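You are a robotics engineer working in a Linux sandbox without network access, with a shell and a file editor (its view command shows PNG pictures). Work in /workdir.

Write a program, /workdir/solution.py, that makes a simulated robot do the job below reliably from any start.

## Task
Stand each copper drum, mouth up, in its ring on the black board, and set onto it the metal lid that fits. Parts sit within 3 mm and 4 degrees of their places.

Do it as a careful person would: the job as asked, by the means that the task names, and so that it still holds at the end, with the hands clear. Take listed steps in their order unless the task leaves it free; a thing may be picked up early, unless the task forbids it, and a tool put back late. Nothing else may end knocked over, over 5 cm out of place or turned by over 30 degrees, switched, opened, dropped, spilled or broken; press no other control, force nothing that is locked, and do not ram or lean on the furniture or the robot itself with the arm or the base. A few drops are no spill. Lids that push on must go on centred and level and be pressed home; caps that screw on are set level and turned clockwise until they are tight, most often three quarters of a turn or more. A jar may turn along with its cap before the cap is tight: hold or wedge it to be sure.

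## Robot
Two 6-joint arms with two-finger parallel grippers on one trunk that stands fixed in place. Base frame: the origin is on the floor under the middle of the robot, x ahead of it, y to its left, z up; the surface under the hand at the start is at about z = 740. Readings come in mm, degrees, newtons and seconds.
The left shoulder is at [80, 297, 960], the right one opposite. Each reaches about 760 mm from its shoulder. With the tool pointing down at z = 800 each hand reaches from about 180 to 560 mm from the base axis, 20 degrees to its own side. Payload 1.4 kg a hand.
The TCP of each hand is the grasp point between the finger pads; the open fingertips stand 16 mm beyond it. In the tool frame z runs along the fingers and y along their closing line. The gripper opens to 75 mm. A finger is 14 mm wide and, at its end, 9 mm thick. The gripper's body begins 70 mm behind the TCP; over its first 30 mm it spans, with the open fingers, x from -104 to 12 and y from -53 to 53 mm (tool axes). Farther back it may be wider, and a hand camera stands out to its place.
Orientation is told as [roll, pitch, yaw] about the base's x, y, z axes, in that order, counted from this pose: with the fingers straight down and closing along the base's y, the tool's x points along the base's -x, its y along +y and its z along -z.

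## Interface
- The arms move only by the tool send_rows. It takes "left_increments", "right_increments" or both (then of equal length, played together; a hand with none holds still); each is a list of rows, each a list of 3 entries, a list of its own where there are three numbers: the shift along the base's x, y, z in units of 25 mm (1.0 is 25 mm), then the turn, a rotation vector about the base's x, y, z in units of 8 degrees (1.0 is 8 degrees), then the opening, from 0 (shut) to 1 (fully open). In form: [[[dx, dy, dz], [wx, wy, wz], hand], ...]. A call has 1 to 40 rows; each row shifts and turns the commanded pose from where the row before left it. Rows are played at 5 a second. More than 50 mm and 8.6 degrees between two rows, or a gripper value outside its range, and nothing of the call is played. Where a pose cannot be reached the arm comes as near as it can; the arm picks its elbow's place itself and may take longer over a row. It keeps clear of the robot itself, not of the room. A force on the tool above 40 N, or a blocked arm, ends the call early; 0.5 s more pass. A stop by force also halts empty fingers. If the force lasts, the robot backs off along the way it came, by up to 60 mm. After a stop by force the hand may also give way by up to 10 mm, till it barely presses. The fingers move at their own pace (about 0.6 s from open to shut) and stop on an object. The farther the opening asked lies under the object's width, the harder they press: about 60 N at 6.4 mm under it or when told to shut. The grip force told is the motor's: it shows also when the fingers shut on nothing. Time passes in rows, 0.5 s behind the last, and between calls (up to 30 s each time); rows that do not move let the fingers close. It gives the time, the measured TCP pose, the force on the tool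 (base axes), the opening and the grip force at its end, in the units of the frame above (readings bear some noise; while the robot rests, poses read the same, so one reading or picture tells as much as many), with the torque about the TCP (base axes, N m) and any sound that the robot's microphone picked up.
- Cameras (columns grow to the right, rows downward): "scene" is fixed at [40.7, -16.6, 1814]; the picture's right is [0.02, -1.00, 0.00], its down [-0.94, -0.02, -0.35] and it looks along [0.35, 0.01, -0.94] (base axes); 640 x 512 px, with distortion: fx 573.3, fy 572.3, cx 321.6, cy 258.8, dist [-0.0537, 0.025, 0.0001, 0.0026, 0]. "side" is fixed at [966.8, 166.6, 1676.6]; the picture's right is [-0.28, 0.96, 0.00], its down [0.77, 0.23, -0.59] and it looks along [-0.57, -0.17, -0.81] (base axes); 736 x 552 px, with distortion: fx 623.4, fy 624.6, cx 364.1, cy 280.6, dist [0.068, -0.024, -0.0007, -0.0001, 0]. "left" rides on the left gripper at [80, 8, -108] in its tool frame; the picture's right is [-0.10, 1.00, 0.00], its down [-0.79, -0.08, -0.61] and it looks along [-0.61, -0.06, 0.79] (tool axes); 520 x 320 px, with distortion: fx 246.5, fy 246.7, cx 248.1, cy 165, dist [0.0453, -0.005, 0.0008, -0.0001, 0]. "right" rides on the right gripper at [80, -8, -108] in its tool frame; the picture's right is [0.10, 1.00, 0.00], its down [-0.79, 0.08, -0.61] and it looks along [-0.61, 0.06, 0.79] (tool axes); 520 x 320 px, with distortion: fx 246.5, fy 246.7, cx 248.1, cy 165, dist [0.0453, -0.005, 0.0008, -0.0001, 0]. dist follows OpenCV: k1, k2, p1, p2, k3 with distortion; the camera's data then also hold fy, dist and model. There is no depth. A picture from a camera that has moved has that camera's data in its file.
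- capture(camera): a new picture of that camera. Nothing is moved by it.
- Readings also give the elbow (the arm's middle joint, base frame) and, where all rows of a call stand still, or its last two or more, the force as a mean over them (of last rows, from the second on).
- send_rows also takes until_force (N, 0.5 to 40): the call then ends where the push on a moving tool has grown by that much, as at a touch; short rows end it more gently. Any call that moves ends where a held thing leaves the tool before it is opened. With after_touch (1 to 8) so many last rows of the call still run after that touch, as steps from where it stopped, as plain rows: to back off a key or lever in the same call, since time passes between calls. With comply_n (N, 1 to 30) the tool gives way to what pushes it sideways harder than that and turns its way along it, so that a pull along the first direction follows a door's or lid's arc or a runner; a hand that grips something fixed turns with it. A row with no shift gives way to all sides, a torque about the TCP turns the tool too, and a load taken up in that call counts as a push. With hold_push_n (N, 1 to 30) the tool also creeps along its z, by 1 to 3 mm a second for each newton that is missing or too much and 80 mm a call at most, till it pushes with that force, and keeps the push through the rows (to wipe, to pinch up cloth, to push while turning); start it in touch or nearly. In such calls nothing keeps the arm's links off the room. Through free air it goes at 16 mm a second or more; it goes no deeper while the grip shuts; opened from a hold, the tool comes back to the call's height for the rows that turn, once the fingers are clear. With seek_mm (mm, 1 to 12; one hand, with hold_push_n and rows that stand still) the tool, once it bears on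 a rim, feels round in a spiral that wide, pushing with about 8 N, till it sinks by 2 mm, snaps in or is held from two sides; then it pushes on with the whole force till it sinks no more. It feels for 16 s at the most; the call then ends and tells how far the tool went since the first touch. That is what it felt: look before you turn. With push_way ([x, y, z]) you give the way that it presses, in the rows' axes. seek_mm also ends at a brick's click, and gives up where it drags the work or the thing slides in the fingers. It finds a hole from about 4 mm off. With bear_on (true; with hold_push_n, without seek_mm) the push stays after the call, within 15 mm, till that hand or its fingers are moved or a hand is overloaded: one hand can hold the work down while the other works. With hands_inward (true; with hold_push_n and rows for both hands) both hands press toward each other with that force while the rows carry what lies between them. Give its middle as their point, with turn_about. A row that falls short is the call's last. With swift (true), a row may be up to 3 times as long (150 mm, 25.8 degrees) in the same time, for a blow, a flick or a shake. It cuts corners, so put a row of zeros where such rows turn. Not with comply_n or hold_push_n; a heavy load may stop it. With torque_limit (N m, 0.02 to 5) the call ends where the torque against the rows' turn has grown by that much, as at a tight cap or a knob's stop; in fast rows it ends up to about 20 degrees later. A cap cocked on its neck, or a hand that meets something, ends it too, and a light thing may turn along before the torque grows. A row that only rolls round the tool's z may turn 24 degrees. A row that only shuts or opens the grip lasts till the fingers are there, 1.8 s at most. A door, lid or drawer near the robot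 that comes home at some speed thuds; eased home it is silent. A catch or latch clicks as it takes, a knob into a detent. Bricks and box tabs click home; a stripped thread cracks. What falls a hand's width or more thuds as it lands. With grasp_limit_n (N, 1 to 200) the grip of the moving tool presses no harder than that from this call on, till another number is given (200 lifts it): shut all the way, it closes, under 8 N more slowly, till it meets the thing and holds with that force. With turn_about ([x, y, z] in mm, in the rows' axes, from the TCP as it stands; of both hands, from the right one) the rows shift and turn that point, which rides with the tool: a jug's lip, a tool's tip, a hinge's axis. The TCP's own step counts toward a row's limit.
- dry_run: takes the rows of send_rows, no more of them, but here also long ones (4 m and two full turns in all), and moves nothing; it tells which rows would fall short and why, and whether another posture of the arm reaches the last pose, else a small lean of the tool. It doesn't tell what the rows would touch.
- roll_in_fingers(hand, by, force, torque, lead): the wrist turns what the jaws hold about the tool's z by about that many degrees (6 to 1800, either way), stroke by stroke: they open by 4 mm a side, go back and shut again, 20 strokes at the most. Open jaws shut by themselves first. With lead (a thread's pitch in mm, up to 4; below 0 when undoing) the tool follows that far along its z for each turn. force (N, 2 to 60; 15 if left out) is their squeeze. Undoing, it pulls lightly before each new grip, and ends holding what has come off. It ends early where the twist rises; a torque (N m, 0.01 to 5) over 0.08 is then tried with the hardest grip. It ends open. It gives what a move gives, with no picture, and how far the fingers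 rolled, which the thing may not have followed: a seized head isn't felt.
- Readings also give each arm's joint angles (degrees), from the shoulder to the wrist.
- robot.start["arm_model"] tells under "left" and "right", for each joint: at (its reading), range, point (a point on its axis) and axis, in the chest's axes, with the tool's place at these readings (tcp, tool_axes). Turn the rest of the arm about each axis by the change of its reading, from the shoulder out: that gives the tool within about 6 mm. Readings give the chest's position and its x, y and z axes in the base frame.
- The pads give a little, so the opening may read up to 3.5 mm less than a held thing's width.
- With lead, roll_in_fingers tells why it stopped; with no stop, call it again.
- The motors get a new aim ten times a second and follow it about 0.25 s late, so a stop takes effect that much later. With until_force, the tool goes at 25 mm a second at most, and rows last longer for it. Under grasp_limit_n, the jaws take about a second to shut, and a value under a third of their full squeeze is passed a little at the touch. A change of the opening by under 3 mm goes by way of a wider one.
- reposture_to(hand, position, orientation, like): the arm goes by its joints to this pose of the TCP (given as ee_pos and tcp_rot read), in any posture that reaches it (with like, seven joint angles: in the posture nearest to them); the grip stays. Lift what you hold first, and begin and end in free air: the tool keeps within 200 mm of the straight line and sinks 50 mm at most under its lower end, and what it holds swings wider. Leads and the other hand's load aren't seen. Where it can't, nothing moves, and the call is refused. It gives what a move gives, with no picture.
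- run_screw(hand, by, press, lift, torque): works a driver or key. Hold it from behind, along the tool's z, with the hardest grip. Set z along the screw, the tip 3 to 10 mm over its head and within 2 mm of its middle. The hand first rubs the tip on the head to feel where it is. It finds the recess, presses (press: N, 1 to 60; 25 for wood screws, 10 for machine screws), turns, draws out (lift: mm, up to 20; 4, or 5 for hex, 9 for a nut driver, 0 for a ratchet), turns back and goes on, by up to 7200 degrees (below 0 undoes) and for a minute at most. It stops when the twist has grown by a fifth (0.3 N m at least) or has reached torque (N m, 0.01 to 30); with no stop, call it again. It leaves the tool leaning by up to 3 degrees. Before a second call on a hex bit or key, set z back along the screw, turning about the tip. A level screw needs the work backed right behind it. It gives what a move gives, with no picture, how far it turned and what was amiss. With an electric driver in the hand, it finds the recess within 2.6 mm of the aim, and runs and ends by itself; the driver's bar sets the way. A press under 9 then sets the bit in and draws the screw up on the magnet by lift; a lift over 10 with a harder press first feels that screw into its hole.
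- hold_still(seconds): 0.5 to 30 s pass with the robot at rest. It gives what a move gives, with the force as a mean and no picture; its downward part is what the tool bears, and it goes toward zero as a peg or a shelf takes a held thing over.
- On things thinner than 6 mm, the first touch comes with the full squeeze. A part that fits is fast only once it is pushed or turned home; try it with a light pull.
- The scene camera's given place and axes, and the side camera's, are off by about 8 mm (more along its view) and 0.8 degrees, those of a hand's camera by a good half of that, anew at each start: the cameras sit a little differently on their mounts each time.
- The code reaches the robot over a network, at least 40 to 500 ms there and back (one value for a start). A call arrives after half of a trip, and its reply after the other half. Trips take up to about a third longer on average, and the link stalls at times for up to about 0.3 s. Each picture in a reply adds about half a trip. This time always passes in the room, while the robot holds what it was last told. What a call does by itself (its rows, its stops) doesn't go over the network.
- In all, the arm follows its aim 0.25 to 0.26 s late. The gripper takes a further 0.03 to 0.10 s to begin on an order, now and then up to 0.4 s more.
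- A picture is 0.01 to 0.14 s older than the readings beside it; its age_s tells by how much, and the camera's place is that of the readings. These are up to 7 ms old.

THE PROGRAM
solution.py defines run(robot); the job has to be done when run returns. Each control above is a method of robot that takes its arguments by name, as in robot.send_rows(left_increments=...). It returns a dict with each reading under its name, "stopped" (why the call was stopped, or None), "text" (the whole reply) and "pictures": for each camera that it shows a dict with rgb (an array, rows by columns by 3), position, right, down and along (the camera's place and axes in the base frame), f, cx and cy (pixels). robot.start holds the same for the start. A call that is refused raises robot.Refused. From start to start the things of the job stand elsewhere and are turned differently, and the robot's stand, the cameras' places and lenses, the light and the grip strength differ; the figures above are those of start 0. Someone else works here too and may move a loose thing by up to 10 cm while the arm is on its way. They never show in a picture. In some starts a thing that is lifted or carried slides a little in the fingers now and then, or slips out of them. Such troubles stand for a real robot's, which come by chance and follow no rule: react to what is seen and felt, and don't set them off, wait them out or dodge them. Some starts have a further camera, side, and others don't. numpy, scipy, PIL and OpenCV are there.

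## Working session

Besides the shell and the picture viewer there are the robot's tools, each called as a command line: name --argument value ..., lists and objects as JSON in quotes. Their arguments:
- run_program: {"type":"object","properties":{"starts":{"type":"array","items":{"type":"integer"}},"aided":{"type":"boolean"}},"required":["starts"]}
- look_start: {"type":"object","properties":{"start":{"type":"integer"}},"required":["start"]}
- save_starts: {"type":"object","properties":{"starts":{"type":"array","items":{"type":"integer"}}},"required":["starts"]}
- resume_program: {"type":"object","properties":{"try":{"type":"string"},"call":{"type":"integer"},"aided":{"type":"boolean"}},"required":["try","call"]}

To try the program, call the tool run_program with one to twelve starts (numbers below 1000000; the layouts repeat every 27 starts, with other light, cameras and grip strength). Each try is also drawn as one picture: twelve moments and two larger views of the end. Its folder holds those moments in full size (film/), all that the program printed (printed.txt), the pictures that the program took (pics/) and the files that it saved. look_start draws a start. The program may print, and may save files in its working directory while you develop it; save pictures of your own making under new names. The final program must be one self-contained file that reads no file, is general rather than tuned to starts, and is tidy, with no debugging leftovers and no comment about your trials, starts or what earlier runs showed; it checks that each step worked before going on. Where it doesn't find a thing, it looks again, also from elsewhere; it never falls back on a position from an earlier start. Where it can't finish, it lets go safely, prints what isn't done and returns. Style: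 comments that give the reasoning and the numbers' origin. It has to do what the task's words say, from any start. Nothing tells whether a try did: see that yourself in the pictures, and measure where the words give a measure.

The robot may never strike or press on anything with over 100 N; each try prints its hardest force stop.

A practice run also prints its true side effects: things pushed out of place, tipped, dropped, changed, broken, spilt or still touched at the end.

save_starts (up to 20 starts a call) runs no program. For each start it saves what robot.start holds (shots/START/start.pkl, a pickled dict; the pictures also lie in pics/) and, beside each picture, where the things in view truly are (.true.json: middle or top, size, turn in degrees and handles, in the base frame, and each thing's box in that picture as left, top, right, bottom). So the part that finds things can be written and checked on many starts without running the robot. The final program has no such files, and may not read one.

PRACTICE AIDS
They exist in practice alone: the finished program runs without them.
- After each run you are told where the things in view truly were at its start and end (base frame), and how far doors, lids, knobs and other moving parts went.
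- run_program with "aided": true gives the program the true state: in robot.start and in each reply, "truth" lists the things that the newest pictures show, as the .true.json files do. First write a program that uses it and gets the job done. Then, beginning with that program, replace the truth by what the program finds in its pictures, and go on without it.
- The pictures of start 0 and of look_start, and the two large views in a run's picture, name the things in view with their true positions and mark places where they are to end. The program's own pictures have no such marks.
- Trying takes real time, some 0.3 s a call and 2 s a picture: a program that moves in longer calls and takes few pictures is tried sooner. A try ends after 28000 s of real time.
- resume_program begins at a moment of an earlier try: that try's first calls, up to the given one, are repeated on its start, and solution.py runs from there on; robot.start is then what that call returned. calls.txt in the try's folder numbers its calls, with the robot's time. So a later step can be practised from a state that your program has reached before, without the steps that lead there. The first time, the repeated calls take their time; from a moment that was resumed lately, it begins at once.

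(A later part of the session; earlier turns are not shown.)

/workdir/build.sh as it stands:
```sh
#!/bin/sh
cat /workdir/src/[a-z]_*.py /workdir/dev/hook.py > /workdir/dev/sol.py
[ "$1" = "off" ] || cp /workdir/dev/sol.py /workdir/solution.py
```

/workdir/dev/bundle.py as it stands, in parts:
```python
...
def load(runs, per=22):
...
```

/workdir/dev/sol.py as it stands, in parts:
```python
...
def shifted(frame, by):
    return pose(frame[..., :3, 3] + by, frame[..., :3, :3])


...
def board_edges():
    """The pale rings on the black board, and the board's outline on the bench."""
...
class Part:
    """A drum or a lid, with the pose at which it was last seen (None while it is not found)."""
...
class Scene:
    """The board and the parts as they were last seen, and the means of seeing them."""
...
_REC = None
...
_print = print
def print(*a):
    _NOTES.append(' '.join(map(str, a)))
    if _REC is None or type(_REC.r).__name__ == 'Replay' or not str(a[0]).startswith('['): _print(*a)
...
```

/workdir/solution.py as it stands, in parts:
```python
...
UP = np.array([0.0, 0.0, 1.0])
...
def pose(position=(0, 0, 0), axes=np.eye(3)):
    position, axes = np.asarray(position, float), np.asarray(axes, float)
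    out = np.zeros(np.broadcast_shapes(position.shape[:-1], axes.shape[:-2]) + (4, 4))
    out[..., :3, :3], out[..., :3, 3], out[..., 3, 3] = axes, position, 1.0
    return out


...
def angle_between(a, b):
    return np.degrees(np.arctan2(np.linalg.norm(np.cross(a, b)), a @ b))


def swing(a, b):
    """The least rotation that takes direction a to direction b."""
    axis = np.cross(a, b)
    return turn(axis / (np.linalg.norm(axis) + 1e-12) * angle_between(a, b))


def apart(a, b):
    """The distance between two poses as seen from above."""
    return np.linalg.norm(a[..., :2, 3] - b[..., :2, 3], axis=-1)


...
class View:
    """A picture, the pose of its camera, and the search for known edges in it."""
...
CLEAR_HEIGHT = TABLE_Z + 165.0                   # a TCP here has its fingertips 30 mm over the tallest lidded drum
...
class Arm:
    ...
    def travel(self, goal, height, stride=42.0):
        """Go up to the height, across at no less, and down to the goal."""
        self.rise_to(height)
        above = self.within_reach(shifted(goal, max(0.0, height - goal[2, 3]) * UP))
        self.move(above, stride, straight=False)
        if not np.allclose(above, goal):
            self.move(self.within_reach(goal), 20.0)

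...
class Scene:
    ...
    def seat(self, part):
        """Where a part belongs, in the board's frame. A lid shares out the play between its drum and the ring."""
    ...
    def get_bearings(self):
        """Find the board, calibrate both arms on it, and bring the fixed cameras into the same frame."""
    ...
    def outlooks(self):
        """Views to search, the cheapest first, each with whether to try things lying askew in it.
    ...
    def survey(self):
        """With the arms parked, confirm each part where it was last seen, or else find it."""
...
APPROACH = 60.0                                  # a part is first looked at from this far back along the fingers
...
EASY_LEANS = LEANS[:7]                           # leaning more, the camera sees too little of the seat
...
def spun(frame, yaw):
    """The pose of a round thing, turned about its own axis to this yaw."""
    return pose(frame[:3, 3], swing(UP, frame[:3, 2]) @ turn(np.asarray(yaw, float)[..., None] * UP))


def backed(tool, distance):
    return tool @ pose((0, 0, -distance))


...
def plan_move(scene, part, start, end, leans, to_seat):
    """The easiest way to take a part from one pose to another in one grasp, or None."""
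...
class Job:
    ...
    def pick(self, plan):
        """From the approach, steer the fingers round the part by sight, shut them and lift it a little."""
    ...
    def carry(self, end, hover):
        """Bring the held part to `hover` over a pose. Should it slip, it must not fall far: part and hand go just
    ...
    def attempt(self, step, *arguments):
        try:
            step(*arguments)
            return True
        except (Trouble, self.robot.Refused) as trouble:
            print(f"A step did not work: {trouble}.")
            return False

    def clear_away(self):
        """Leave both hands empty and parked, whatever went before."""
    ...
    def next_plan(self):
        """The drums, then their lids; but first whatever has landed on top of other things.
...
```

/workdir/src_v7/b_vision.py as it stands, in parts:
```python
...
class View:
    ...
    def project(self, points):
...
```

```bash
cd /workdir && ./build.sh off && cat dev/replay.py | head -40; sed -n 222,270p runs/030_start4102/notes.txt | cut -c1-160; sed -n 362,388p runs/030_start4102/notes.txt | cut -c1-160; python3 - <<'E'
import pickle
L=pickle.load(open('runs/030_start4102/log.pkl','rb'))
print(L[0][2]['arm_model']['right']['range'])
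print([ (i,list(o['pictures'])) for i,(k,kw,o) in enumerate(L) if k=='capture' and 145<i<280])
for t in L[-1][2].get('truth') or []: print(t)
E
```

```text
"""python3 dev/replay.py RUN [solution-file] : replays the logged replies; every View.fit result is kept in FITS."""
import sys, pickle, glob, os, numpy as np, cv2, re
class Done(BaseException): pass
class Replay:
    class Refused(Exception): pass
    def __init__(s, run):
        s.log = pickle.load(open(run + '/log.pkl', 'rb')); s.i = 0
        s.files = [f for f in sorted(glob.glob(run + '/pics/*.png'), key=lambda f: int(os.path.basename(f).split('_')[0])) if not os.path.basename(f).startswith('000')]
        s.p = 0; s.start = s.log[0][2]
        for c, p in s.start['pictures'].items(): p['rgb'] = cv2.imread(f'{run}/pics/000_{c}.png')[..., ::-1]
    def __getattr__(s, k):
        def f(**kw):
            s.i += 1
            if s.i >= len(s.log) or s.log[s.i][0] != k: raise Done(f'call {s.i}: {k}')
            o = dict(s.log[s.i][2]); o['pictures'] = {c: dict(p) for c, p in o['pictures'].items()}
            for c, p in o['pictures'].items():
                assert s.files[s.p].endswith(c + '.png'), (s.files[s.p], c)
                p['rgb'] = cv2.imread(s.files[s.p])[..., ::-1]; p['file'] = s.files[s.p]; s.p += 1
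            return o
        return f
def harvest(run, quiet=True):
    """Re-run the run's own solution; returns its module dict and a list of fits (picture, placement, tint, free, edges, pose, tubes, match, caller)."""
    import runpy, io, contextlib, inspect
    g = {'__name__': 'sol_replay'}; import types
    mod = types.ModuleType('sol_replay'); sys.modules['sol_replay'] = mod
    exec(compile(open(run + '/solution.py').read(), 'solution.py', 'exec'), mod.__dict__)
    V = mod.View; fits = []; init, fit = V.__init__, V.fit
    def i2(self, picture, *a, **k): init(self, picture, *a, **k); self.picture = picture
    def f2(self, edges, start, expected, slack, tubes=(), *a, **k):
        m = fit(self, edges, start, expected, slack, tubes, *a, **k)
        st = [f.function for f in inspect.stack(0)[1:7]]
        part = next((f.frame.f_locals['part'] for f in inspect.stack(0)[1:7] if 'part' in f.frame.f_locals), None)
        fits.append(dict(file=self.picture.get('file'), cam={k: v for k, v in self.picture.items() if k != 'rgb'}, placement=self.placement, tint=self.tint, free=np.packbits(self.free), pose=m.pose, start=start, score=m.score, share=m.share, count=m.count,
                         tubes=[(t.frame, t.inner, t.outer, t.foot, t.top) for t in tubes], stack=st, name=part.name if part is not None and edges is part.edges else 'board', call=mod._REC.n))
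        return m
    V.__init__, V.fit = i2, f2
    with contextlib.redirect_stdout(io.StringIO() if quiet else sys.stdout):
        try: mod.run(Replay(run))
        except Done as e: print('done', e, file=sys.stderr)
        except Exception as e: print('exc', repr(e), file=sys.stderr)
[145 p 51] FORCED DROP large lid 0.84
[145 p 51]   carry 102
[146 p 51]       mv r [ 502.6 -358.8  878.9] len 75.99 err [ 0.6 -1.1  0.8 -0.2  0.   0.1] F [-8.8, 1.6, -2.3]
[147 p 51]       mv r [ 341.5 -232.4  879.3] len 205.96 err [ 1.4  0.8  2.3  0.6 -0.5 -0.1] F [3.6, -0.4, -0.4]
[148 p 52]   held 0.13 0.2 113 49.1 [ -2.9  -6.7 -10.9  -0.4  -2.   -0. ] tcp in part [ 4.9  5.8 48. ]
A step did not work: the large lid is not to be seen in the hand.
[148 p 52]   carry 102
[149 p 52]       mv r [ 499.1 -319.9  879. ] len 179.78 err [-1.  -0.9  2.7 -0.1 -0.4  0. ] F [-9.1, 0.2, -2.1]
[150 p 52]       mv r [ 499.1 -319.9  802.3] len 79.48 err [ 2.1  0.5  2.9 -0.1 -0.7  0.2] F [-8.4, -0.4, 1.2]
[151 p 53]   held 0.0 0.0 112 0.0 [0. 0. 0. 0. 0. 0.] tcp in part [-0.9  0.2 37.3]
A step did not work: the large lid is not to be seen in the hand.
[154 p 53]       mv r [ 500.2 -319.9  843.8] len 40.0 err [-2.8 -0.2 -4.1  0.   0.5 -0. ] F [0.7, 0.1, -1.3]
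[155 p 53]       mv r [ 497.4 -320.1  905. ] len 65.35 err [-3.   0.8 -4.8  0.   0.6  0.1] F [-9.8, -0.3, -2.3]
[156 p 53]       mv r [ 137.2 -538.  1000. ] len 430.58 err [-1.   3.8  0.8  0.3  0.4  0.1] F [1.0, -2.9, 0.9]
[158 p 54]   confirm small lid 0.94 [9.7 6.6 0.7 0.1 0.  0. ]
[158 p 54]   confirm medium lid 0.94 [-0.  -0.  -1.1  0.2  0.1  0. ]
[158 p 54]   confirm small drum 0.82 [-0.3 -0.5  3.3  0.  -0.2 -0. ]
[158 p 54]   confirm medium drum 0.84 [-0.6  0.1  2.6  0.3  0.2 -0. ]
[158 p 54]   confirm large drum 0.78 [-1.1  0.5  1.4  1.  -0.1 -0. ]
[160 p 55]       mv l [300.5 540.2 990. ] len 162.99 err [ 1.   0.  -0.  -0.4 -0.1 -0.4] F [-4.6, -3.3, -2.1]
[162 p 56]       mv l [398.8 329.4 990. ] len 231.5 err [ 1.8  0.8  4.1 -0.1 -0.5  0.2] F [1.3, 1.1, 0.5]
[164 p 57]       mv l [338.6 104.8 990. ] len 233.64 err [-0.7  0.8  5.9 -0.5 -0.8  0.3] F [-2.4, 1.4, -2.3]
[166 p 58]       mv l [ 137.3  537.6 1000. ] len 476.02 err [ 0.1 -1.8  3.9  0.5  0.4 -0.4] F [1.5, 1.7, 0.9]
[168 p 58]       mv r [ 300.4 -540.6  990. ] len 165.22 err [ 3.2 -1.6 -3.5  0.6 -0.   0.4] F [-4.4, 3.1, -1.3]
[170 p 59]       mv r [ 398.6 -329.8  990. ] len 232.97 err [-1.4 -2.3 -0.9  0.  -0.4 -0.1] F [4.6, -1.5, 2.2]
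[172 p 60]       mv r [ 338.5 -105.2  990. ] len 234.33 err [-0.8 -2.1 -4.2 -0.8  0.8  0. ] F [-3.6, -3.0, -3.1]
[174 p 61]       mv r [ 137.2 -538.  1000. ] len 475.45 err [ 0.1  5.1  0.9  0.6 -0.1 -0.4] F [1.4, -3.1, 0.5]
[175 p 61]   found large lid 0.63 [ 327.5 -225.3  816.1] 19.11
[175 p 61] TRUTH [('sd', [338.0, 34.0, 774.0], 0), ('sl', [504.0, -169.0, 764.0], 0), ('md', [338.0, -91.0, 778.0], 0), ('ml', [323.0, -489.0, 764.0], 0), ('ld'
[175 p 61] PLAN large lid right [ 327.5 -225.3  816.1] [ 0.  0. 41.] lean 8 20.0 10.0 1.6 [ 342.4 -232.4  809. ] True
[176 p 61]       mv r [ 350.2 -241.3  913. ] len 371.34 err [ 0.6 -0.6 -2.6  0.2  0.   0. ] F [-4.0, 0.0, -1.1]
[177 p 62]   afloat -31.15
[177 p 62]   see large lid 0.37 0.46 96 [ -6.5 -14.  -19.3 -11.6   8.9  -0.3]
A step did not work: the large lid is not where it was seen.
[178 p 62]       mv r [ 137.2 -538.  1000. ] len 376.03 err [-0.8  4.8 -0.4  0.5  0.3  0. ] F [1.9, -3.4, 0.6]
[180 p 63]   confirm small lid 0.94 [9.7 6.5 1.  0.1 0.  0. ]
[180 p 63]   confirm medium lid 0.94 [-0.  -0.  -1.2  0.2  0.1  0. ]
[180 p 63]   confirm small drum 0.81 [-0.3 -0.5  3.2  0.  -0.2 -0. ]
[180 p 63]   confirm medium drum 0.85 [-0.6  0.2  2.5  0.3  0.2 -0. ]
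[180 p 63]   confirm large drum 0.79 [-1.1  0.5  1.4  1.  -0.1 -0. ]
[182 p 64]       mv l [300.5 540.2 990. ] len 164.52 err [-2.2 -0.2  1.7 -0.2 -0.2 -0.4] F [-3.1, -3.8, -1.5]
[184 p 65]       mv l [398.8 329.4 990. ] len 232.5 err [ 3.4  3.8 -2.1 -0.1 -0.   0.3] F [1.5, 1.0, 0.7]
[186 p 66]       mv l [338.6 104.8 990. ] len 237.04 err [-3.4  2.5  3.2 -0.1 -0.1  0.2] F [-2.4, 2.3, -2.6]
[188 p 67]       mv l [ 137.3  537.6 1000. ] len 473.3 err [-0.4 -2.1  3.   0.6  0.2 -0.2] F [1.8, 4.2, 1.6]
[190 p 67]       mv r [ 300.4 -540.6  990. ] len 164.55 err [-0.6  0.6 -2.8  0.4 -0.1  0.3] F [-3.9, 3.3, -3.3]
[192 p 68]       mv r [ 398.6 -329.8  990. ] len 232.56 err [-2.5  0.3 -4.1  0.   1.4  0.1] F [-0.7, -0.5, -0.1]
[193 p 69]   found large lid 0.67 [ 796.3 -157.6  740. ] 0.0
[194 p 69]       mv r [ 137.2 -538.  1000. ] len 332.63 err [ 0.7  3.6 -0.   0.5 -0.2 -0.4] F [1.8, -3.3, 1.9]
[195 p 69] TRUTH [('sd', [338.0, 34.0, 774.0], 0), ('sl', [504.0, -169.0, 764.0], 0), ('md', [338.0, -91.0, 778.0], 0), ('ml', [323.0, -489.0, 764.0], 0), ('ld'
[257 p 90]   confirm large drum 0.78 [-1.2  0.5  1.5  1.  -0.1 -0. ]
[258 p 91]   confirm large lid 0.1 [-1.7 -1.   2.5  0.6  0.2 -0. ]
[259 p 91]       mv l [300.5 540.2 990. ] len 164.17 err [-1.2 -1.  -1.6 -0.3 -0.1 -0.4] F [-4.4, -2.9, -1.9]
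[260 p 92]   confirm large lid 0.0 [0. 0. 0. 0. 0. 0.]
[261 p 92]       mv l [398.8 329.4 990. ] len 231.01 err [ 1.1  1.7 -3.5 -0.   0.7  0.1] F [2.6, 1.4, 1.2]
[262 p 93]   confirm large lid 0.37 [ 9.2  8.1  8.8 -0.5  0.8 -0. ]
[263 p 93]       mv l [338.6 104.8 990. ] len 234.39 err [-0.8  1.5  1.4 -0.1 -0.3  0.1] F [2.3, -1.2, -0.1]
[264 p 94]   confirm large lid 0.11 [ 6.1 10.1  2.9 -0.1 -0.3 -0. ]
[265 p 94]       mv l [ 137.3  537.6 1000. ] len 475.35 err [ 4.7 -0.9  3.2  0.5 -0.5  0.1] F [2.1, 3.2, 2.0]
[267 p 94]       mv r [ 300.4 -540.6  990. ] len 165.43 err [ 0.1 -2.   2.5  0.  -0.1  0.3] F [-3.0, 1.0, -1.4]
[268 p 95]   confirm large lid 0.0 [0. 0. 0. 0. 0. 0.]
[269 p 95]       mv r [ 398.6 -329.8  990. ] len 234.57 err [ 0.8 -0.6  1.  -0.2 -0.3 -0.1] F [-0.2, -0.8, -0.6]
[270 p 96]   confirm large lid 0.62 [ 0.2  0.3  0.9  0.  -0.4  0. ]
[271 p 96]       mv r [ 338.5 -105.2  990. ] len 233.13 err [-0.7  2.5 -3.8  0.3  0.9 -0.1] F [-3.7, -3.2, -3.3]
[272 p 97]   confirm large lid 0.14 [-4.9  5.8 -4.6 -0.  -0.3  0. ]
[273 p 97]       mv r [ 137.2 -538.  1000. ] len 479.78 err [-1.6 -0.9  2.4 -0.   0.7  0.1] F [2.4, -2.8, 1.4]
[274 p 97]   confirm large lid 0.15 [ 6.6 -3.9  0.4  0.1  0.4  0. ]
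[274 p 97]   confirm large lid 0.1 [-1.7 -1.   2.5  0.6  0.2 -0. ]
[274 p 97]   found large lid 0.62 [ 427.6 -257.2  789.9] 46.72
[274 p 97] TRUTH [('sd', [338.0, 34.0, 774.0], 0), ('sl', [504.0, -169.0, 764.0], 0), ('md', [338.0, -91.0, 778.0], 0), ('ml', [338.0, -91.0, 825.0], 0), ('ld',
[274 p 97] PLAN large lid right [ 427.6 -257.2  789.9] [ 0.  0. 41.] lean 40 0.0 10.0 40.3 [ 500. -320.  740.] False
[275 p 97]       mv r [ 462.6 -272.9  905. ] len 431.36 err [-1.2  1.2  2.2  0.  -0.1  0.1] F [-7.9, -0.7, -1.4]
[276 p 97]       mv r [ 462.6 -272.9  877. ] len 30.23 err [ 0.2 -0.1  1.3  0.  -0.1  0. ] F [0.6, 0.9, 1.9]
[277 p 98]   afloat -16.14
[277 p 98]   see large lid 0.34 0.55 77 [ -4.1   2.3 -10.1   0.7  -1.5  -0.1]
A step did not work: the large lid is not where it was seen.
[278 p 98]       mv r [ 462.7 -272.8  905. ] len 26.81 err [ 0.2  0.6 -2.3  0.   0.1  0.1] F [-0.8, -0.7, -3.2]
[[-148.0, 173.0], [-88.0, 118.0], [0.0, 0.0], [2.0, 175.0], [-88.0, 88.0], [2.0, 178.0], [-118.0, 118.0]]
[(148, ['right']), (151, ['right']), (158, ['scene']), (159, ['side']), (161, ['left']), (163, ['left']), (165, ['left']), (169, ['right']), (171, ['right']), (173, ['right']), (177, ['right']), (180, ['scene']), (181, ['side']), (183, ['left']), (185, ['left']), (187, ['left']), (191, ['right']), (193, ['right']), (198, ['right']), (201, ['right']), (203, ['right']), (206, ['right']), (210, ['right']), (216, ['scene']), (217, ['side']), (219, ['left']), (221, ['left']), (223, ['left']), (227, ['right']), (229, ['right']), (234, ['right']), (236, ['right']), (238, ['right']), (241, ['right']), (245, ['right']), (247, ['right']), (249, ['right']), (253, ['right']), (257, ['scene']), (258, ['side']), (260, ['left']), (262, ['left']), (264, ['left']), (268, ['right']), (270, ['right']),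 (272, ['right']), (277, ['right'])]
{'name': 'small sample drum', 'centre': [338.0, 34.0, 774.0], 'size': [93.0, 93.0, 52.0], 'yaw': 2.0, 'tilt': 0, 'foot_top_z': [748.0, 800.0]}
{'name': 'small sample lid', 'centre': [337.0, 34.0, 817.0], 'size': [97.0, 97.0, 49.0], 'yaw': -62.0, 'tilt': 0, 'foot_top_z': [793.0, 842.0], 'handles': [[337.0, 34.0, 834.0]]}
{'name': 'medium sample drum', 'centre': [338.0, -91.0, 778.0], 'size': [107.0, 107.0, 60.0], 'yaw': -137.0, 'tilt': 0, 'foot_top_z': [748.0, 808.0]}
{'name': 'medium sample lid', 'centre': [338.0, -91.0, 825.0], 'size': [111.0, 111.0, 49.0], 'yaw': 15.0, 'tilt': 0, 'foot_top_z': [801.0, 850.0], 'handles': [[338.0, -91.0, 842.0]]}
{'name': 'large sample drum', 'centre': [336.0, -229.0, 782.0], 'size': [123.0, 123.0, 68.0], 'yaw': -39.0, 'tilt': 0, 'foot_top_z': [748.0, 816.0]}
{'name': 'large sample lid', 'centre': [438.0, -251.0, 799.0], 'size': [127.0, 127.0, 49.0], 'yaw': -66.0, 'tilt': 48, 'foot_top_z': [716.0, 882.0], 'handles': [[450.0, -254.0, 810.0]]}
```

```bash
cd /workdir && P=runs/030_start4102/pics; ls $P | grep png | sed -n 52,66p | tr '\n' ' '; python3 - <<'E'
import glob,cv2,numpy as np,pickle,json,os
def idx(run,n):
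    L=pickle.load(open(run+'/log.pkl','rb')); files=[f for f in sorted(glob.glob(run+'/pics/*.png'),key=lambda f:int(os.path.basename(f).split('_')[0])) if not os.path.basename(f).startswith('000')]
    p=0
    for i,(k,kw,o) in enumerate(L[1:],1):
        for c in o['pictures']:
            if i==n: return files[p],o['pictures'][c]
            p+=1
def crop(run,n,P,h):
    f,pic=idx(run,n); im=cv2.imread(f); d=np.array(P)-pic['position']; x=pic['cx']+pic['f']*d@pic['right']/(d@pic['along']); y=pic['cy']+pic['f']*d@pic['down']/(d@pic['along'])
    h=int(h*pic['f']/(d@pic['along'])); c=cv2.getRectSubPix(im,(2*h,2*h),(float(x),float(y))); c=cv2.resize(c,(380,380),interpolation=cv2.INTER_CUBIC); cv2.putText(c,os.path.basename(f),(4,16),0,.55,(255,255,0),1); return c
r='runs/030_start4102'
a=[crop(r,n,(430,-250,790),120) for n in (158,159,171,173,277)]
r='runs/030_start4105'
L=pickle.load(open(r+'/log.pkl','rb')); c=[(i,list(o['pictures'])[0]) for i,(k,kw,o) in enumerate(L) if k=='capture' and 280<i<335]; print(c)
ns=[i for i,n in c if n in('scene','side')][:2]+[i for i,n in c if n=='right'][1:4]
b=[crop(r,n,(460,-255,790),150) for n in ns]
cv2.imwrite('/tmp/s.png',np.vstack([np.hstack(a),np.hstack(b)]))
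E
```

```text
165_right.png 168_right.png 171_right.png 174_right.png 177_right.png 181_right.png 189_scene.png 190_side.png 192_left.png 194_left.png 196_left.png 201_right.png 203_right.png 205_right.png 211_right.png [(284, 'scene'), (285, 'side'), (287, 'left'), (289, 'left'), (291, 'left'), (295, 'right'), (297, 'right'), (299, 'right'), (304, 'right'), (306, 'right'), (309, 'right'), (313, 'scene'), (314, 'side'), (316, 'left'), (318, 'left'), (320, 'left'), (324, 'right'), (326, 'right'), (328, 'right'), (333, 'right')]
```

View /tmp/s.png

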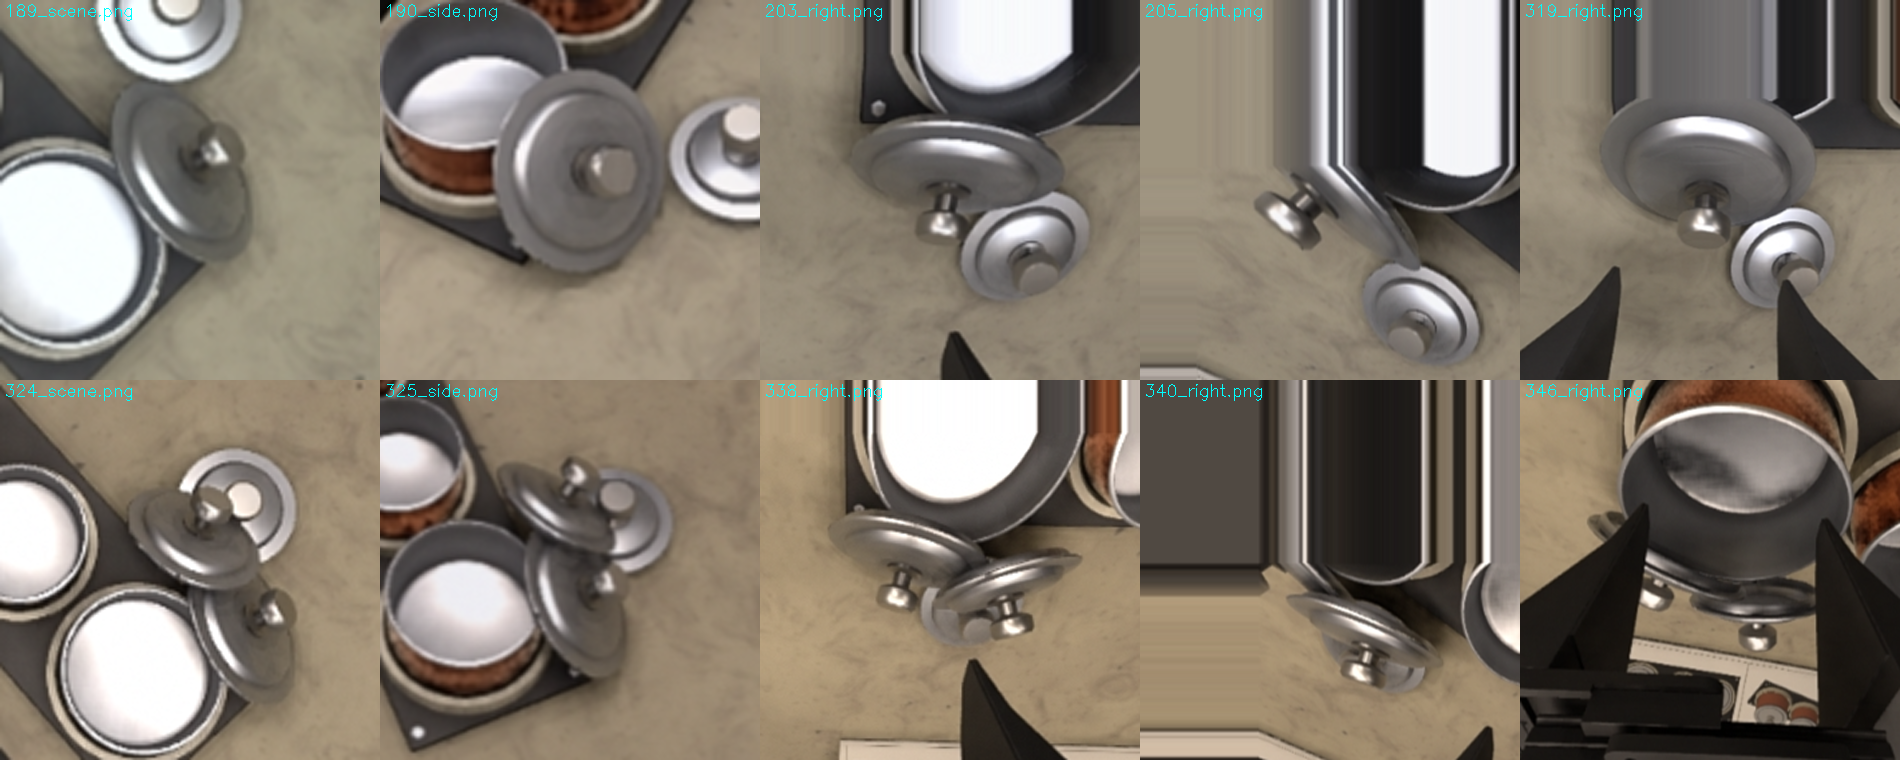

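```bash
cd /workdir && cat > dev/lidset.py <<'E'

# ======== practice: collect pictures of lids that fell near the board
_DROP = [None]
def _TAMPER(k, kw):
    if k == 'send_rows' and _DROP[0]:
        (key, rows), = kw.items()
        if np.linalg.norm(np.sum([r[0] for r in rows], 0)[:2]) * 25 > 80:
            d = np.cumsum([np.linalg.norm(r[0][:2]) for r in rows]) * 25
            i = int(np.argmax(d[-1] - d < _DROP[0])) - 2; _DROP[0] = None
            return {key: [[r[0], r[1], 0.65 if n >= i else r[2]] for n, r in enumerate(rows)]}
    return kw
_vinit = View.__init__
def _vi(self, picture, *a, **k): _vinit(self, picture, *a, **k); self.picture = picture
View.__init__ = _vi
def _true(part):
    for _, _, o in _REC.log[::-1]:
        for t in o.get('truth') or []:
            if t['name'] == part.name.replace(' ', ' sample '):
                d = np.array(t['handles'][0]) - t['centre']; d[2] = 0; d /= np.linalg.norm(d) + 1e-9
                ax = np.sin(np.radians(t['tilt'])) * d + np.cos(np.radians(t['tilt'])) * UP; ax /= np.linalg.norm(ax)
                return pose(np.array(t['centre']) - 24.5 * ax, swing(UP, ax))
def _work(self):
    for arm in self.arms: self.attempt(arm.anchor)
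    self.clear_away(); sc = self.scene; sc.get_bearings(); out = []
    rng = np.random.default_rng(int(abs(sc.board[0, 3] * 1000)))
    for _ in range(9):
        sc.survey()
        if all(d.seated for d in sc.drums): break
        self.attempt(self.transfer, self.next_plan()); self.clear_away()
    for part in sc.lids[::-1]:
        plan = part.pose is not None and plan_move(sc, part, part.pose, sc.board @ sc.seat(part), EASY_LEANS, True)
        if not plan: continue
        def go():
            plan.arm.travel(backed(spun(part.pose, plan.pick_yaw) @ plan.grasp, APPROACH), CLEAR_HEIGHT); self.pick(plan)
            _DROP[0] = rng.uniform(30, 130); self.carry(spun(plan.end, plan.put_yaw), 33.0)
        self.attempt(go); _DROP[0] = None
        if self.held: self.held[0].load = None; self.attempt(self.let_go, 56.0)
        self.clear_away()
        views = [v for v, askew in sc.outlooks() if not askew]
        truth = {p.name: _true(p) for p in sc.lids}
        out.append(dict(part=part.name, board=sc.board, parts={p.name: (p.pose, p.seated) for p in sc.parts}, truth=truth,
                        drums=[t['centre'] for t in next(o['truth'] for _, _, o in _REC.log[::-1] if len(o.get('truth') or []) == 6 and 'scene' in o['pictures']) if 'drum' in t['name']] if any(len(o.get('truth') or []) == 6 for _, _, o in _REC.log) else None,
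                        views=[(v.picture, v.placement, v.tint, np.packbits(v.free)) for v in views], zeros=[a.zero for a in self.arms]))
        _print(part.name, truth[part.name][:3, 3] - (sc.board @ sc.seat(part))[:3, 3], round(angle_between(truth[part.name][:3, 2], UP)))
        for p in sc.lids:
            if p is part or apart(p.pose, truth[p.name]) > 15: p.pose = truth[p.name]
    pickle.dump(out, open('set.pkl', 'wb'))
Job.work = _work
E
./build.sh && cat dev/lidset.py >> solution.py
```

```text
(no output)
```

run_program --starts '[4110,4111,4112,4113,4114,4115,4116,4117,4118,4119]' --aided true

```text
start 4110: the program ran to its end; ended at 453 s after 238 calls; force stops 0; side effects: none; picture: runs/032_start4110/film.png
truly, at the start (base frame, mm): small sample drum middle [322.0, 58.0, 766.0], turned -172.0 degrees; small sample lid middle [474.0, -296.0, 764.0], turned -108.0 degrees; medium sample drum middle [495.0, -27.0, 770.0], turned -54.0 degrees; medium sample lid middle [326.0, -505.0, 764.0], turned -179.0 degrees; large sample drum middle [470.0, -140.0, 774.0], turned -90.0 degrees; large sample lid middle [569.0, -452.0, 764.0], turned -52.0 degrees; leaflet middle [762.0, -210.0, 873.0], turned -90.0 degrees
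truly, at the end (base frame, mm): small sample drum middle [302.0, -70.0, 774.0], turned -163.0 degrees; small sample lid middle [474.0, -296.0, 764.0], turned -108.0 degrees; medium sample drum middle [302.0, -197.0, 778.0], turned -163.0 degrees; medium sample lid middle [439.0, -345.0, 774.0], turned -27.0 degrees; large sample drum middle [301.0, -336.0, 782.0], turned -161.0 degrees; large sample lid middle [450.0, -422.0, 764.0], turned -97.0 degrees
large lid [159.5 -79.7 -69.5] 0
medium lid [ 129.  -136.4  -11.9] 128
A step did not work: the small lid stands where this grasp does not fit.
small lid [ 181.8 -220.   -53.5] 0
Not in place: large lid, medium lid, small lid.
cpu 58.650473270999996

start 4111: the program ran to its end; ended at 580 s after 233 calls; force stops 0; side effects: none; picture: runs/032_start4111/film.png
truly, at the start (base frame, mm): small sample drum middle [375.0, 111.0, 766.0], turned 113.0 degrees; small sample lid middle [459.0, -360.0, 765.0], turned 148.0 degrees; medium sample drum middle [603.0, 10.0, 770.0], turned -131.0 degrees; medium sample lid middle [357.0, -625.0, 764.0], turned -140.0 degrees; large sample drum middle [520.0, -162.0, 774.0], turned -69.0 degrees; large sample lid middle [571.0, -539.0, 764.0], turned -23.0 degrees
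truly, at the end (base frame, mm): small sample drum middle [336.0, -106.0, 774.0], turned 119.0 degrees; small sample lid middle [559.0, -133.0, 768.0], turned 135.0 degrees; medium sample drum middle [337.0, -230.0, 778.0], turned 141.0 degrees; medium sample lid middle [483.0, -443.0, 764.0], turned -96.0 degrees; large sample drum middle [337.0, -369.0, 782.0], turned -131.0 degrees; large sample lid middle [571.0, -539.0, 764.0], turned -23.0 degrees
A step did not work: the small drum is not where it was seen.
medium lid [ 135.  -193.7  -41.2] 25
small lid [238.5 -23.7  -9.3] 130
Not in place: large lid, medium lid, small lid.
cpu 82.32280525200001

start 4112: the program ran to its end; ended at 555 s after 233 calls; force stops 0; side effects: none; picture: runs/032_start4112/film.png
truly, at the start (base frame, mm): small sample drum middle [393.0, 164.0, 766.0], turned 144.0 degrees; small sample lid middle [498.0, -278.0, 764.0], turned 92.0 degrees; medium sample drum middle [536.0, 79.0, 770.0], turned -98.0 degrees; medium sample lid middle [394.0, -445.0, 764.0], turned 57.0 degrees; large sample drum middle [540.0, -70.0, 774.0], turned -90.0 degrees; large sample lid middle [615.0, -418.0, 764.0], turned -155.0 degrees
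truly, at the end (base frame, mm): small sample drum middle [373.0, -1.0, 774.0], turned 153.0 degrees; small sample lid middle [591.0, -86.0, 768.0], turned 106.0 degrees; medium sample drum middle [372.0, -125.0, 778.0], turned -108.0 degrees; medium sample lid middle [504.0, -380.0, 769.0], turned -13.0 degrees; large sample drum middle [373.0, -264.0, 782.0], turned -39.0 degrees; large sample lid middle [621.0, -418.0, 764.0], turned -144.0 degrees
A step did not work: the small drum is not where it was seen.
A step did not work: the right arm stopped in row 7 (right hand): the held thing left the tool; the commanded pose is now the measured one.
large lid [ 252.2 -150.7  -69.5] 0
medium lid [ 162.7 -240.7  -14.7] 135
small lid [238.5 -72.7  -9.3] 130
Not in place: large lid, medium lid, small lid.
cpu 59.158457676000005

start 4113: the program ran to its end; ended at 530 s after 267 calls; force stops 0; side effects: none; picture: runs/032_start4113/film.png
truly, at the start (base frame, mm): small sample drum middle [327.0, 102.0, 766.0], turned -20.0 degrees; small sample lid middle [529.0, -282.0, 764.0], turned -90.0 degrees; medium sample drum middle [557.0, 128.0, 770.0], turned 51.0 degrees; medium sample lid middle [464.0, -609.0, 764.0], turned 145.0 degrees; large sample drum middle [540.0, -140.0, 774.0], turned -90.0 degrees; large sample lid middle [589.0, -420.0, 764.0], turned -63.0 degrees
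truly, at the end (base frame, mm): small sample drum middle [373.0, -72.0, 774.0], turned 13.0 degrees; small sample lid middle [518.0, -236.0, 764.0], turned -82.0 degrees; medium sample drum middle [373.0, -194.0, 778.0], turned -65.0 degrees; medium sample lid middle [587.0, -200.0, 769.0], turned -44.0 degrees; large sample drum middle [371.0, -333.0, 782.0], turned -69.0 degrees; large sample lid middle [463.0, -378.0, 799.0], turned -125.0 degrees
large lid [ 76.5 -31.2 -24.7] 50
medium lid [229.8   7.1 -14.7] 135
small lid [ 150.3 -164.7  -53.5] 0
Not in place: large lid, medium lid, small lid.
cpu 65.945563955

start 4114: the program ran to its end; ended at 548 s after 236 calls; force stops 0; side effects: none; picture: runs/032_start4114/film.png
truly, at the start (base frame, mm): small sample drum middle [412.0, 110.0, 766.0], turned 70.0 degrees; small sample lid middle [565.0, -318.0, 764.0], turned -90.0 degrees; medium sample drum middle [549.0, 51.0, 770.0], turned -51.0 degrees; medium sample lid middle [404.0, -633.0, 764.0], turned -57.0 degrees; large sample drum middle [604.0, -124.0, 774.0], turned -76.0 degrees; large sample lid middle [595.0, -515.0, 764.0], turned 147.0 degrees
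truly, at the end (base frame, mm): small sample drum middle [409.0, -107.0, 774.0], turned -56.0 degrees; small sample lid middle [529.0, -196.0, 765.0], turned -164.0 degrees; medium sample drum middle [407.0, -232.0, 778.0], turned 162.0 degrees; medium sample lid middle [501.0, -385.0, 797.0], turned -86.0 degrees; large sample drum middle [408.0, -368.0, 782.0], turned -149.0 degrees; large sample lid middle [595.0, -515.0, 764.0], turned 147.0 degrees
A step did not work: the medium drum is not where it was seen.
medium lid [  70.  -145.4  -16.3] 60
small lid [117.  -85.8 -52.5] 1
Not in place: large lid, medium lid, small lid.
cpu 68.388189572

start 4115: the program ran to its end; ended at 427 s after 232 calls; force stops 0; side effects: none; picture: runs/032_start4115/film.png
truly, at the start (base frame, mm): small sample drum middle [404.0, 150.0, 766.0], turned 132.0 degrees; small sample lid middle [526.0, -356.0, 764.0], turned -108.0 degrees; medium sample drum middle [626.0, 58.0, 770.0], turned 102.0 degrees; medium sample lid middle [395.0, -592.0, 764.0], turned -126.0 degrees; large sample drum middle [534.0, -131.0, 774.0], turned -91.0 degrees; large sample lid middle [610.0, -516.0, 764.0], turned 69.0 degrees
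truly, at the end (base frame, mm): small sample drum middle [373.0, -71.0, 774.0], turned 152.0 degrees; small sample lid middle [457.0, -178.0, 791.0], turned -102.0 degrees; medium sample drum middle [371.0, -195.0, 778.0], turned 25.0 degrees; medium sample lid middle [642.0, -353.0, 764.0], turned 169.0 degrees; large sample drum middle [373.0, -335.0, 782.0], turned -81.0 degrees; large sample lid middle [610.0, -516.0, 764.0], turned 69.0 degrees
medium lid [ 267.9 -153.6  -59.5] 0
small lid [  74.2 -106.9  -13.9] 61
Not in place: large lid, medium lid, small lid.
cpu 63.585712773

start 4116: the program ran to its end; ended at 490 s after 237 calls; force stops 0; side effects: none; picture: runs/032_start4116/film.png
truly, at the start (base frame, mm): small sample drum middle [355.0, 95.0, 766.0], turned 156.0 degrees; small sample lid middle [505.0, -283.0, 764.0], turned -88.0 degrees; medium sample drum middle [488.0, 180.0, 770.0], turned -133.0 degrees; medium sample lid middle [328.0, -515.0, 764.0], turned -17.0 degrees; large sample drum middle [505.0, -105.0, 774.0], turned -90.0 degrees; large sample lid middle [568.0, -478.0, 764.0], turned -41.0 degrees
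truly, at the end (base frame, mm): small sample drum middle [338.0, -37.0, 774.0], turned -175.0 degrees; small sample lid middle [473.0, -191.0, 790.0], turned -92.0 degrees; medium sample drum middle [337.0, -159.0, 778.0], turned -92.0 degrees; medium sample lid middle [542.0, -192.0, 769.0], turned -111.0 degrees; large sample drum middle [337.0, -300.0, 782.0], turned -79.0 degrees; large sample lid middle [458.0, -380.0, 769.0], turned 41.0 degrees
large lid [120.  -78.7 -64.4] 4
medium lid [214.7  -4.1 -14.7] 135
small lid [ 161.4 -156.9  -16.3] 57
Not in place: large lid, medium lid, small lid.
cpu 59.216546399

start 4117: the program ran to its end; ended at 461 s after 227 calls; force stops 0; side effects: none; picture: runs/032_start4117/film.png
truly, at the start (base frame, mm): small sample drum middle [306.0, 109.0, 766.0], turned 28.0 degrees; small sample lid middle [455.0, -294.0, 764.0], turned -95.0 degrees; medium sample drum middle [500.0, 35.0, 770.0], turned -125.0 degrees; medium sample lid middle [288.0, -589.0, 764.0], turned 49.0 degrees; large sample drum middle [470.0, -140.0, 774.0], turned -90.0 degrees; large sample lid middle [534.0, -451.0, 764.0], turned 27.0 degrees
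truly, at the end (base frame, mm): small sample drum middle [302.0, -71.0, 774.0], turned 38.0 degrees; small sample lid middle [474.0, -218.0, 764.0], turned -99.0 degrees; medium sample drum middle [303.0, -196.0, 778.0], turned 84.0 degrees; medium sample lid middle [387.0, -368.0, 828.0], turned 83.0 degrees; large sample drum middle [303.0, -334.0, 782.0], turned -133.0 degrees; large sample lid middle [428.0, -401.0, 769.0], turned -16.0 degrees
large lid [128.7 -61.1 -64.4] 5
medium lid [  80.4 -167.7    5. ] 20
small lid [ 180.5 -149.4  -53.5] 0
Not in place: large lid, medium lid, small lid.
cpu 48.858896587

start 4118: the program ran to its end; ended at 463 s after 221 calls; force stops 0; side effects: none; picture: runs/032_start4118/film.png
truly, at the start (base frame, mm): small sample drum middle [439.0, 122.0, 766.0], turned 37.0 degrees; small sample lid middle [530.0, -334.0, 764.0], turned -75.0 degrees; medium sample drum middle [624.0, 39.0, 770.0], turned -113.0 degrees; medium sample lid middle [466.0, -592.0, 764.0], turned -38.0 degrees; large sample drum middle [540.0, -140.0, 774.0], turned -90.0 degrees; large sample lid middle [636.0, -506.0, 764.0], turned -129.0 degrees
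truly, at the end (base frame, mm): small sample drum middle [372.0, -72.0, 774.0], turned 50.0 degrees; small sample lid middle [530.0, -334.0, 764.0], turned -75.0 degrees; medium sample drum middle [373.0, -195.0, 778.0], turned 150.0 degrees; medium sample lid middle [473.0, -331.0, 825.0], turned 49.0 degrees; large sample drum middle [373.0, -334.0, 782.0], turned -153.0 degrees; large sample lid middle [636.0, -506.0, 764.0], turned -129.0 degrees
A step did not work: the large drum is not where it was seen.
medium lid [  83.6 -143.3    1.1] 21
A step did not work: the small lid is not where it was seen.
small lid [ 153.6 -270.1  -53.5] 0
Not in place: large lid, medium lid, small lid.
cpu 68.963407026

start 4119: the program ran to its end; ended at 534 s after 261 calls; force stops 0; side effects: none; picture: runs/032_start4119/film.png
truly, at the start (base frame, mm): small sample drum middle [304.0, 78.0, 766.0], turned -75.0 degrees; small sample lid middle [529.0, -282.0, 764.0], turned -90.0 degrees; medium sample drum middle [525.0, 120.0, 770.0], turned -85.0 degrees; medium sample lid middle [320.0, -500.0, 764.0], turned 27.0 degrees; large sample drum middle [540.0, -140.0, 774.0], turned -90.0 degrees; large sample lid middle [578.0, -396.0, 764.0], turned -120.0 degrees
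truly, at the end (base frame, mm): small sample drum middle [373.0, -72.0, 774.0], turned -58.0 degrees; small sample lid middle [520.0, -207.0, 764.0], turned -69.0 degrees; medium sample drum middle [373.0, -196.0, 778.0], turned -165.0 degrees; medium sample lid middle [384.0, -424.0, 797.0], turned 30.0 degrees; large sample drum middle [371.0, -333.0, 782.0], turned -60.0 degrees; large sample lid middle [495.0, -384.0, 772.0], turned -44.0 degrees
A step did not work: the small drum is not where it was seen.
large lid [113.4 -47.7 -60.2] 9
medium lid [   7.8 -208.5  -15.1] 63
small lid [ 143.5 -139.5  -53.5] 0
Not in place: large lid, medium lid, small lid.
cpu 71.296654058
```

```bash
cd /workdir && python3 dev/final.py /workdir/solution.py && cat > dev/lideval.py <<'E'
"""lideval.py half : run survey on the stored views of dropped lids"""
import sys, glob, pickle, time, types; sys.path.insert(0, '/workdir/dev')
import sol; from sol import *
sol.note = lambda *a: None
def load(s):
    sc = Scene.__new__(Scene); sc.arms = []; sc.drums = [Part('drum', i) for i in range(3)]; sc.lids = [Part('lid', i) for i in range(3)]
    sc.parts = sc.drums[::-1] + sc.lids[::-1]; sc.board = s['board']; sc.board_edges = board_edges()
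    for p in sc.parts: p.pose, p.seated = s['parts'][p.name]
    views = []
    for pic, pl, tint, free in s['views']:
        v = View(pic, pl, tint); v.free = np.unpackbits(free)[:v.free.size].reshape(v.free.shape); views.append(v)
    sc.outlooks = lambda: [(v, False) for v in views] + [(v, True) for v in views]
    part = next(p for p in sc.parts if p.name == s['part']); part.pose = None
    shift = np.r_[(sc.board[:2, 3] - np.array(s['drums'][1][:2])), 0] if s['drums'] else np.zeros(3)
    return sc, views, part, shifted(s['truth'][part.name], shift)
def samples():
    for f in sorted(glob.glob('/workdir/runs/*/set.pkl')):
        for s in pickle.load(open(f, 'rb')): yield f.split('start')[1][:4], s
if __name__ == '__main__':
    for n, (run, s) in enumerate(samples()):
        if n % 2 != int(sys.argv[1]): continue
        sc, views, part, true = load(s); tilt = angle_between(true[:3, 2], UP)
        if tilt < 0.5: continue
        t = time.process_time(); sc.survey()
        r = 'missed' if part.pose is None else f'off {np.linalg.norm(part.pose[:3, 3] - true[:3, 3]):.0f} mm {angle_between(part.pose[:3, 2], true[:3, 2]):.0f} deg at {part.pose[:3, 3].round()}'
        print(n, run, part.name, f'tilt {tilt:.0f}', len(views), r, [p.name for p in sc.parts if p.pose is None or p.is_drum and not p.seated], f'{time.process_time() - t:.0f}s', flush=True)
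E
export OMP_NUM_THREADS=1; (timeout 560 python3 dev/lideval.py 0 > /tmp/e0 2>&1 & timeout 560 python3 dev/lideval.py 1 > /tmp/e1 2>&1; wait); cat /tmp/e0 /tmp/e1 | sort -n
```

```text
1440 lines
    print(n, run, part.name, f'tilt {tilt:.0f}', len(views), r, [p.name for p in sc.parts if p.pose is None or p.is_drum and not p.seated], f'{time.process_time() - t:.0f}s', flush=True)
    print(n, run, part.name, f'tilt {tilt:.0f}', len(views), r, [p.name for p in sc.parts if p.pose is None or p.is_drum and not p.seated], f'{time.process_time() - t:.0f}s', flush=True)
    ~~~~~^^^^^^^^^^^^^^^^^^^^^^^^^^^^^^^^^^^^^^^^^^^^^^^^^^^^^^^^^^^^^^^^^^^^^^^^^^^^^^^^^^^^^^^^^^^^^^^^^^^^^^^^^^^^^^^^^^^^^^^^^^^^^^^^^^^^^^^^^^^^^^^^^^^^^^^^^^^^^^^^^^^^^^^^^^^^^^^^^
    ~~~~~^^^^^^^^^^^^^^^^^^^^^^^^^^^^^^^^^^^^^^^^^^^^^^^^^^^^^^^^^^^^^^^^^^^^^^^^^^^^^^^^^^^^^^^^^^^^^^^^^^^^^^^^^^^^^^^^^^^^^^^^^^^^^^^^^^^^^^^^^^^^^^^^^^^^^^^^^^^^^^^^^^^^^^^^^^^^^^^^^
  File "/workdir/dev/lideval.py", line 26, in <module>
  File "/workdir/dev/lideval.py", line 26, in <module>
Traceback (most recent call last):
Traceback (most recent call last):
TypeError: print() got an unexpected keyword argument 'flush'
TypeError: print() got an unexpected keyword argument 'flush'
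```

```bash
cd /workdir && sed -i 's/^sol.note = lambda \*a: None/sol.note = lambda *a: None; print = sol._print/' dev/lideval.py; export OMP_NUM_THREADS=1; (timeout 570 python3 dev/lideval.py 0 > /tmp/e0 2>&1 & timeout 570 python3 dev/lideval.py 1 > /tmp/e1 2>&1; wait); cat /tmp/e0 /tmp/e1 | sort -n
```

```text
1 4110 medium lid tilt 128 8 off 292 mm 152 deg at [284. -81. 818.] [] 67s
3 4111 medium lid tilt 25 8 off 3 mm 1 deg at [ 475. -415.  758.] [] 9s
4 4111 small lid tilt 130 8 off 296 mm 133 deg at [ 316. -255.  820.] [] 108s
6 4112 medium lid tilt 135 8 off 24 mm 178 deg at [ 513. -368.  768.] [] 136s
7 4112 small lid tilt 130 8 off 335 mm 125 deg at [ 469. -375.  866.] [] 317s
```

```bash
cd /workdir && sed -i 's/if tilt < 0.5: continue/if tilt < 0.5 or tilt > 90 or n == 3: continue/' dev/lideval.py; export OMP_NUM_THREADS=1; cat > /tmp/v.py <<'E'
import sys; sys.path.insert(0,'/workdir/dev')
from lideval import *
rows=[]
for n,(run,s) in enumerate(samples()):
    sc,views,part,true=load(s); tilt=angle_between(true[:3,2],UP)
    if tilt<45: continue
    P=true[:3,3]+15*true[:3,2]; row=[]
    for v in views[:2]+[views[-2]]:
        xy=v.project(P); h=int(100*v.focal[0]/((P-v.eye)@v.placement[:3,2])); h=max(h,10)
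        c=cv2.getRectSubPix(np.ascontiguousarray(v.rgb[...,::-1]).astype(np.uint8),(2*h,2*h),tuple(map(float,xy))); c=cv2.resize(c,(210,210),interpolation=cv2.INTER_CUBIC); row.append(c)
    row=np.hstack(row); cv2.putText(row,f'{n} {part.name} {tilt:.0f}',(4,16),0,.55,(255,255,0),1); rows.append(row)
while len(rows)%3: rows.append(rows[0]*0)
cv2.imwrite('/tmp/s.png',np.vstack([np.hstack(rows[i:i+3]) for i in range(0,len(rows),3)]))
E
python3 /tmp/v.py; (timeout 540 python3 dev/lideval.py 0 > /tmp/e0 2>&1 & timeout 540 python3 dev/lideval.py 1 > /tmp/e1 2>&1; wait); cat /tmp/e0 /tmp/e1 | sort -n
```

```text
8 4113 large lid tilt 50 8 off 203 mm 53 deg at [ 378. -174.  812.] [] 273s
11 4114 medium lid tilt 60 8 off 185 mm 62 deg at [ 407. -216.  810.] [] 255s
12 4114 small lid tilt 1 8 off 1 mm 1 deg at [ 533. -200.  740.] [] 1s
14 4115 small lid tilt 61 8 off 110 mm 61 deg at [364. -98. 804.] [] 54s
15 4116 large lid tilt 4 8 off 12 mm 4 deg at [ 462. -373.  740.] [] 7s
17 4116 small lid tilt 57 8 off 218 mm 33 deg at [339. -37. 816.] [] 60s
18 4117 large lid tilt 5 8 off 7 mm 5 deg at [ 420. -392.  740.] [] 2s
19 4117 medium lid tilt 20 8 off 427 mm 20 deg at [ 759. -205.  740.] [] 12s
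21 4118 medium lid tilt 21 8 off 162 mm 60 deg at [ 378. -196.  836.] [] 74s
23 4119 large lid tilt 9 8 off 1 mm 2 deg at [ 496. -372.  750.] [] 9s
24 4119 medium lid tilt 63 8 off 121 mm 63 deg at [ 368. -285.  829.] [] 128s
```

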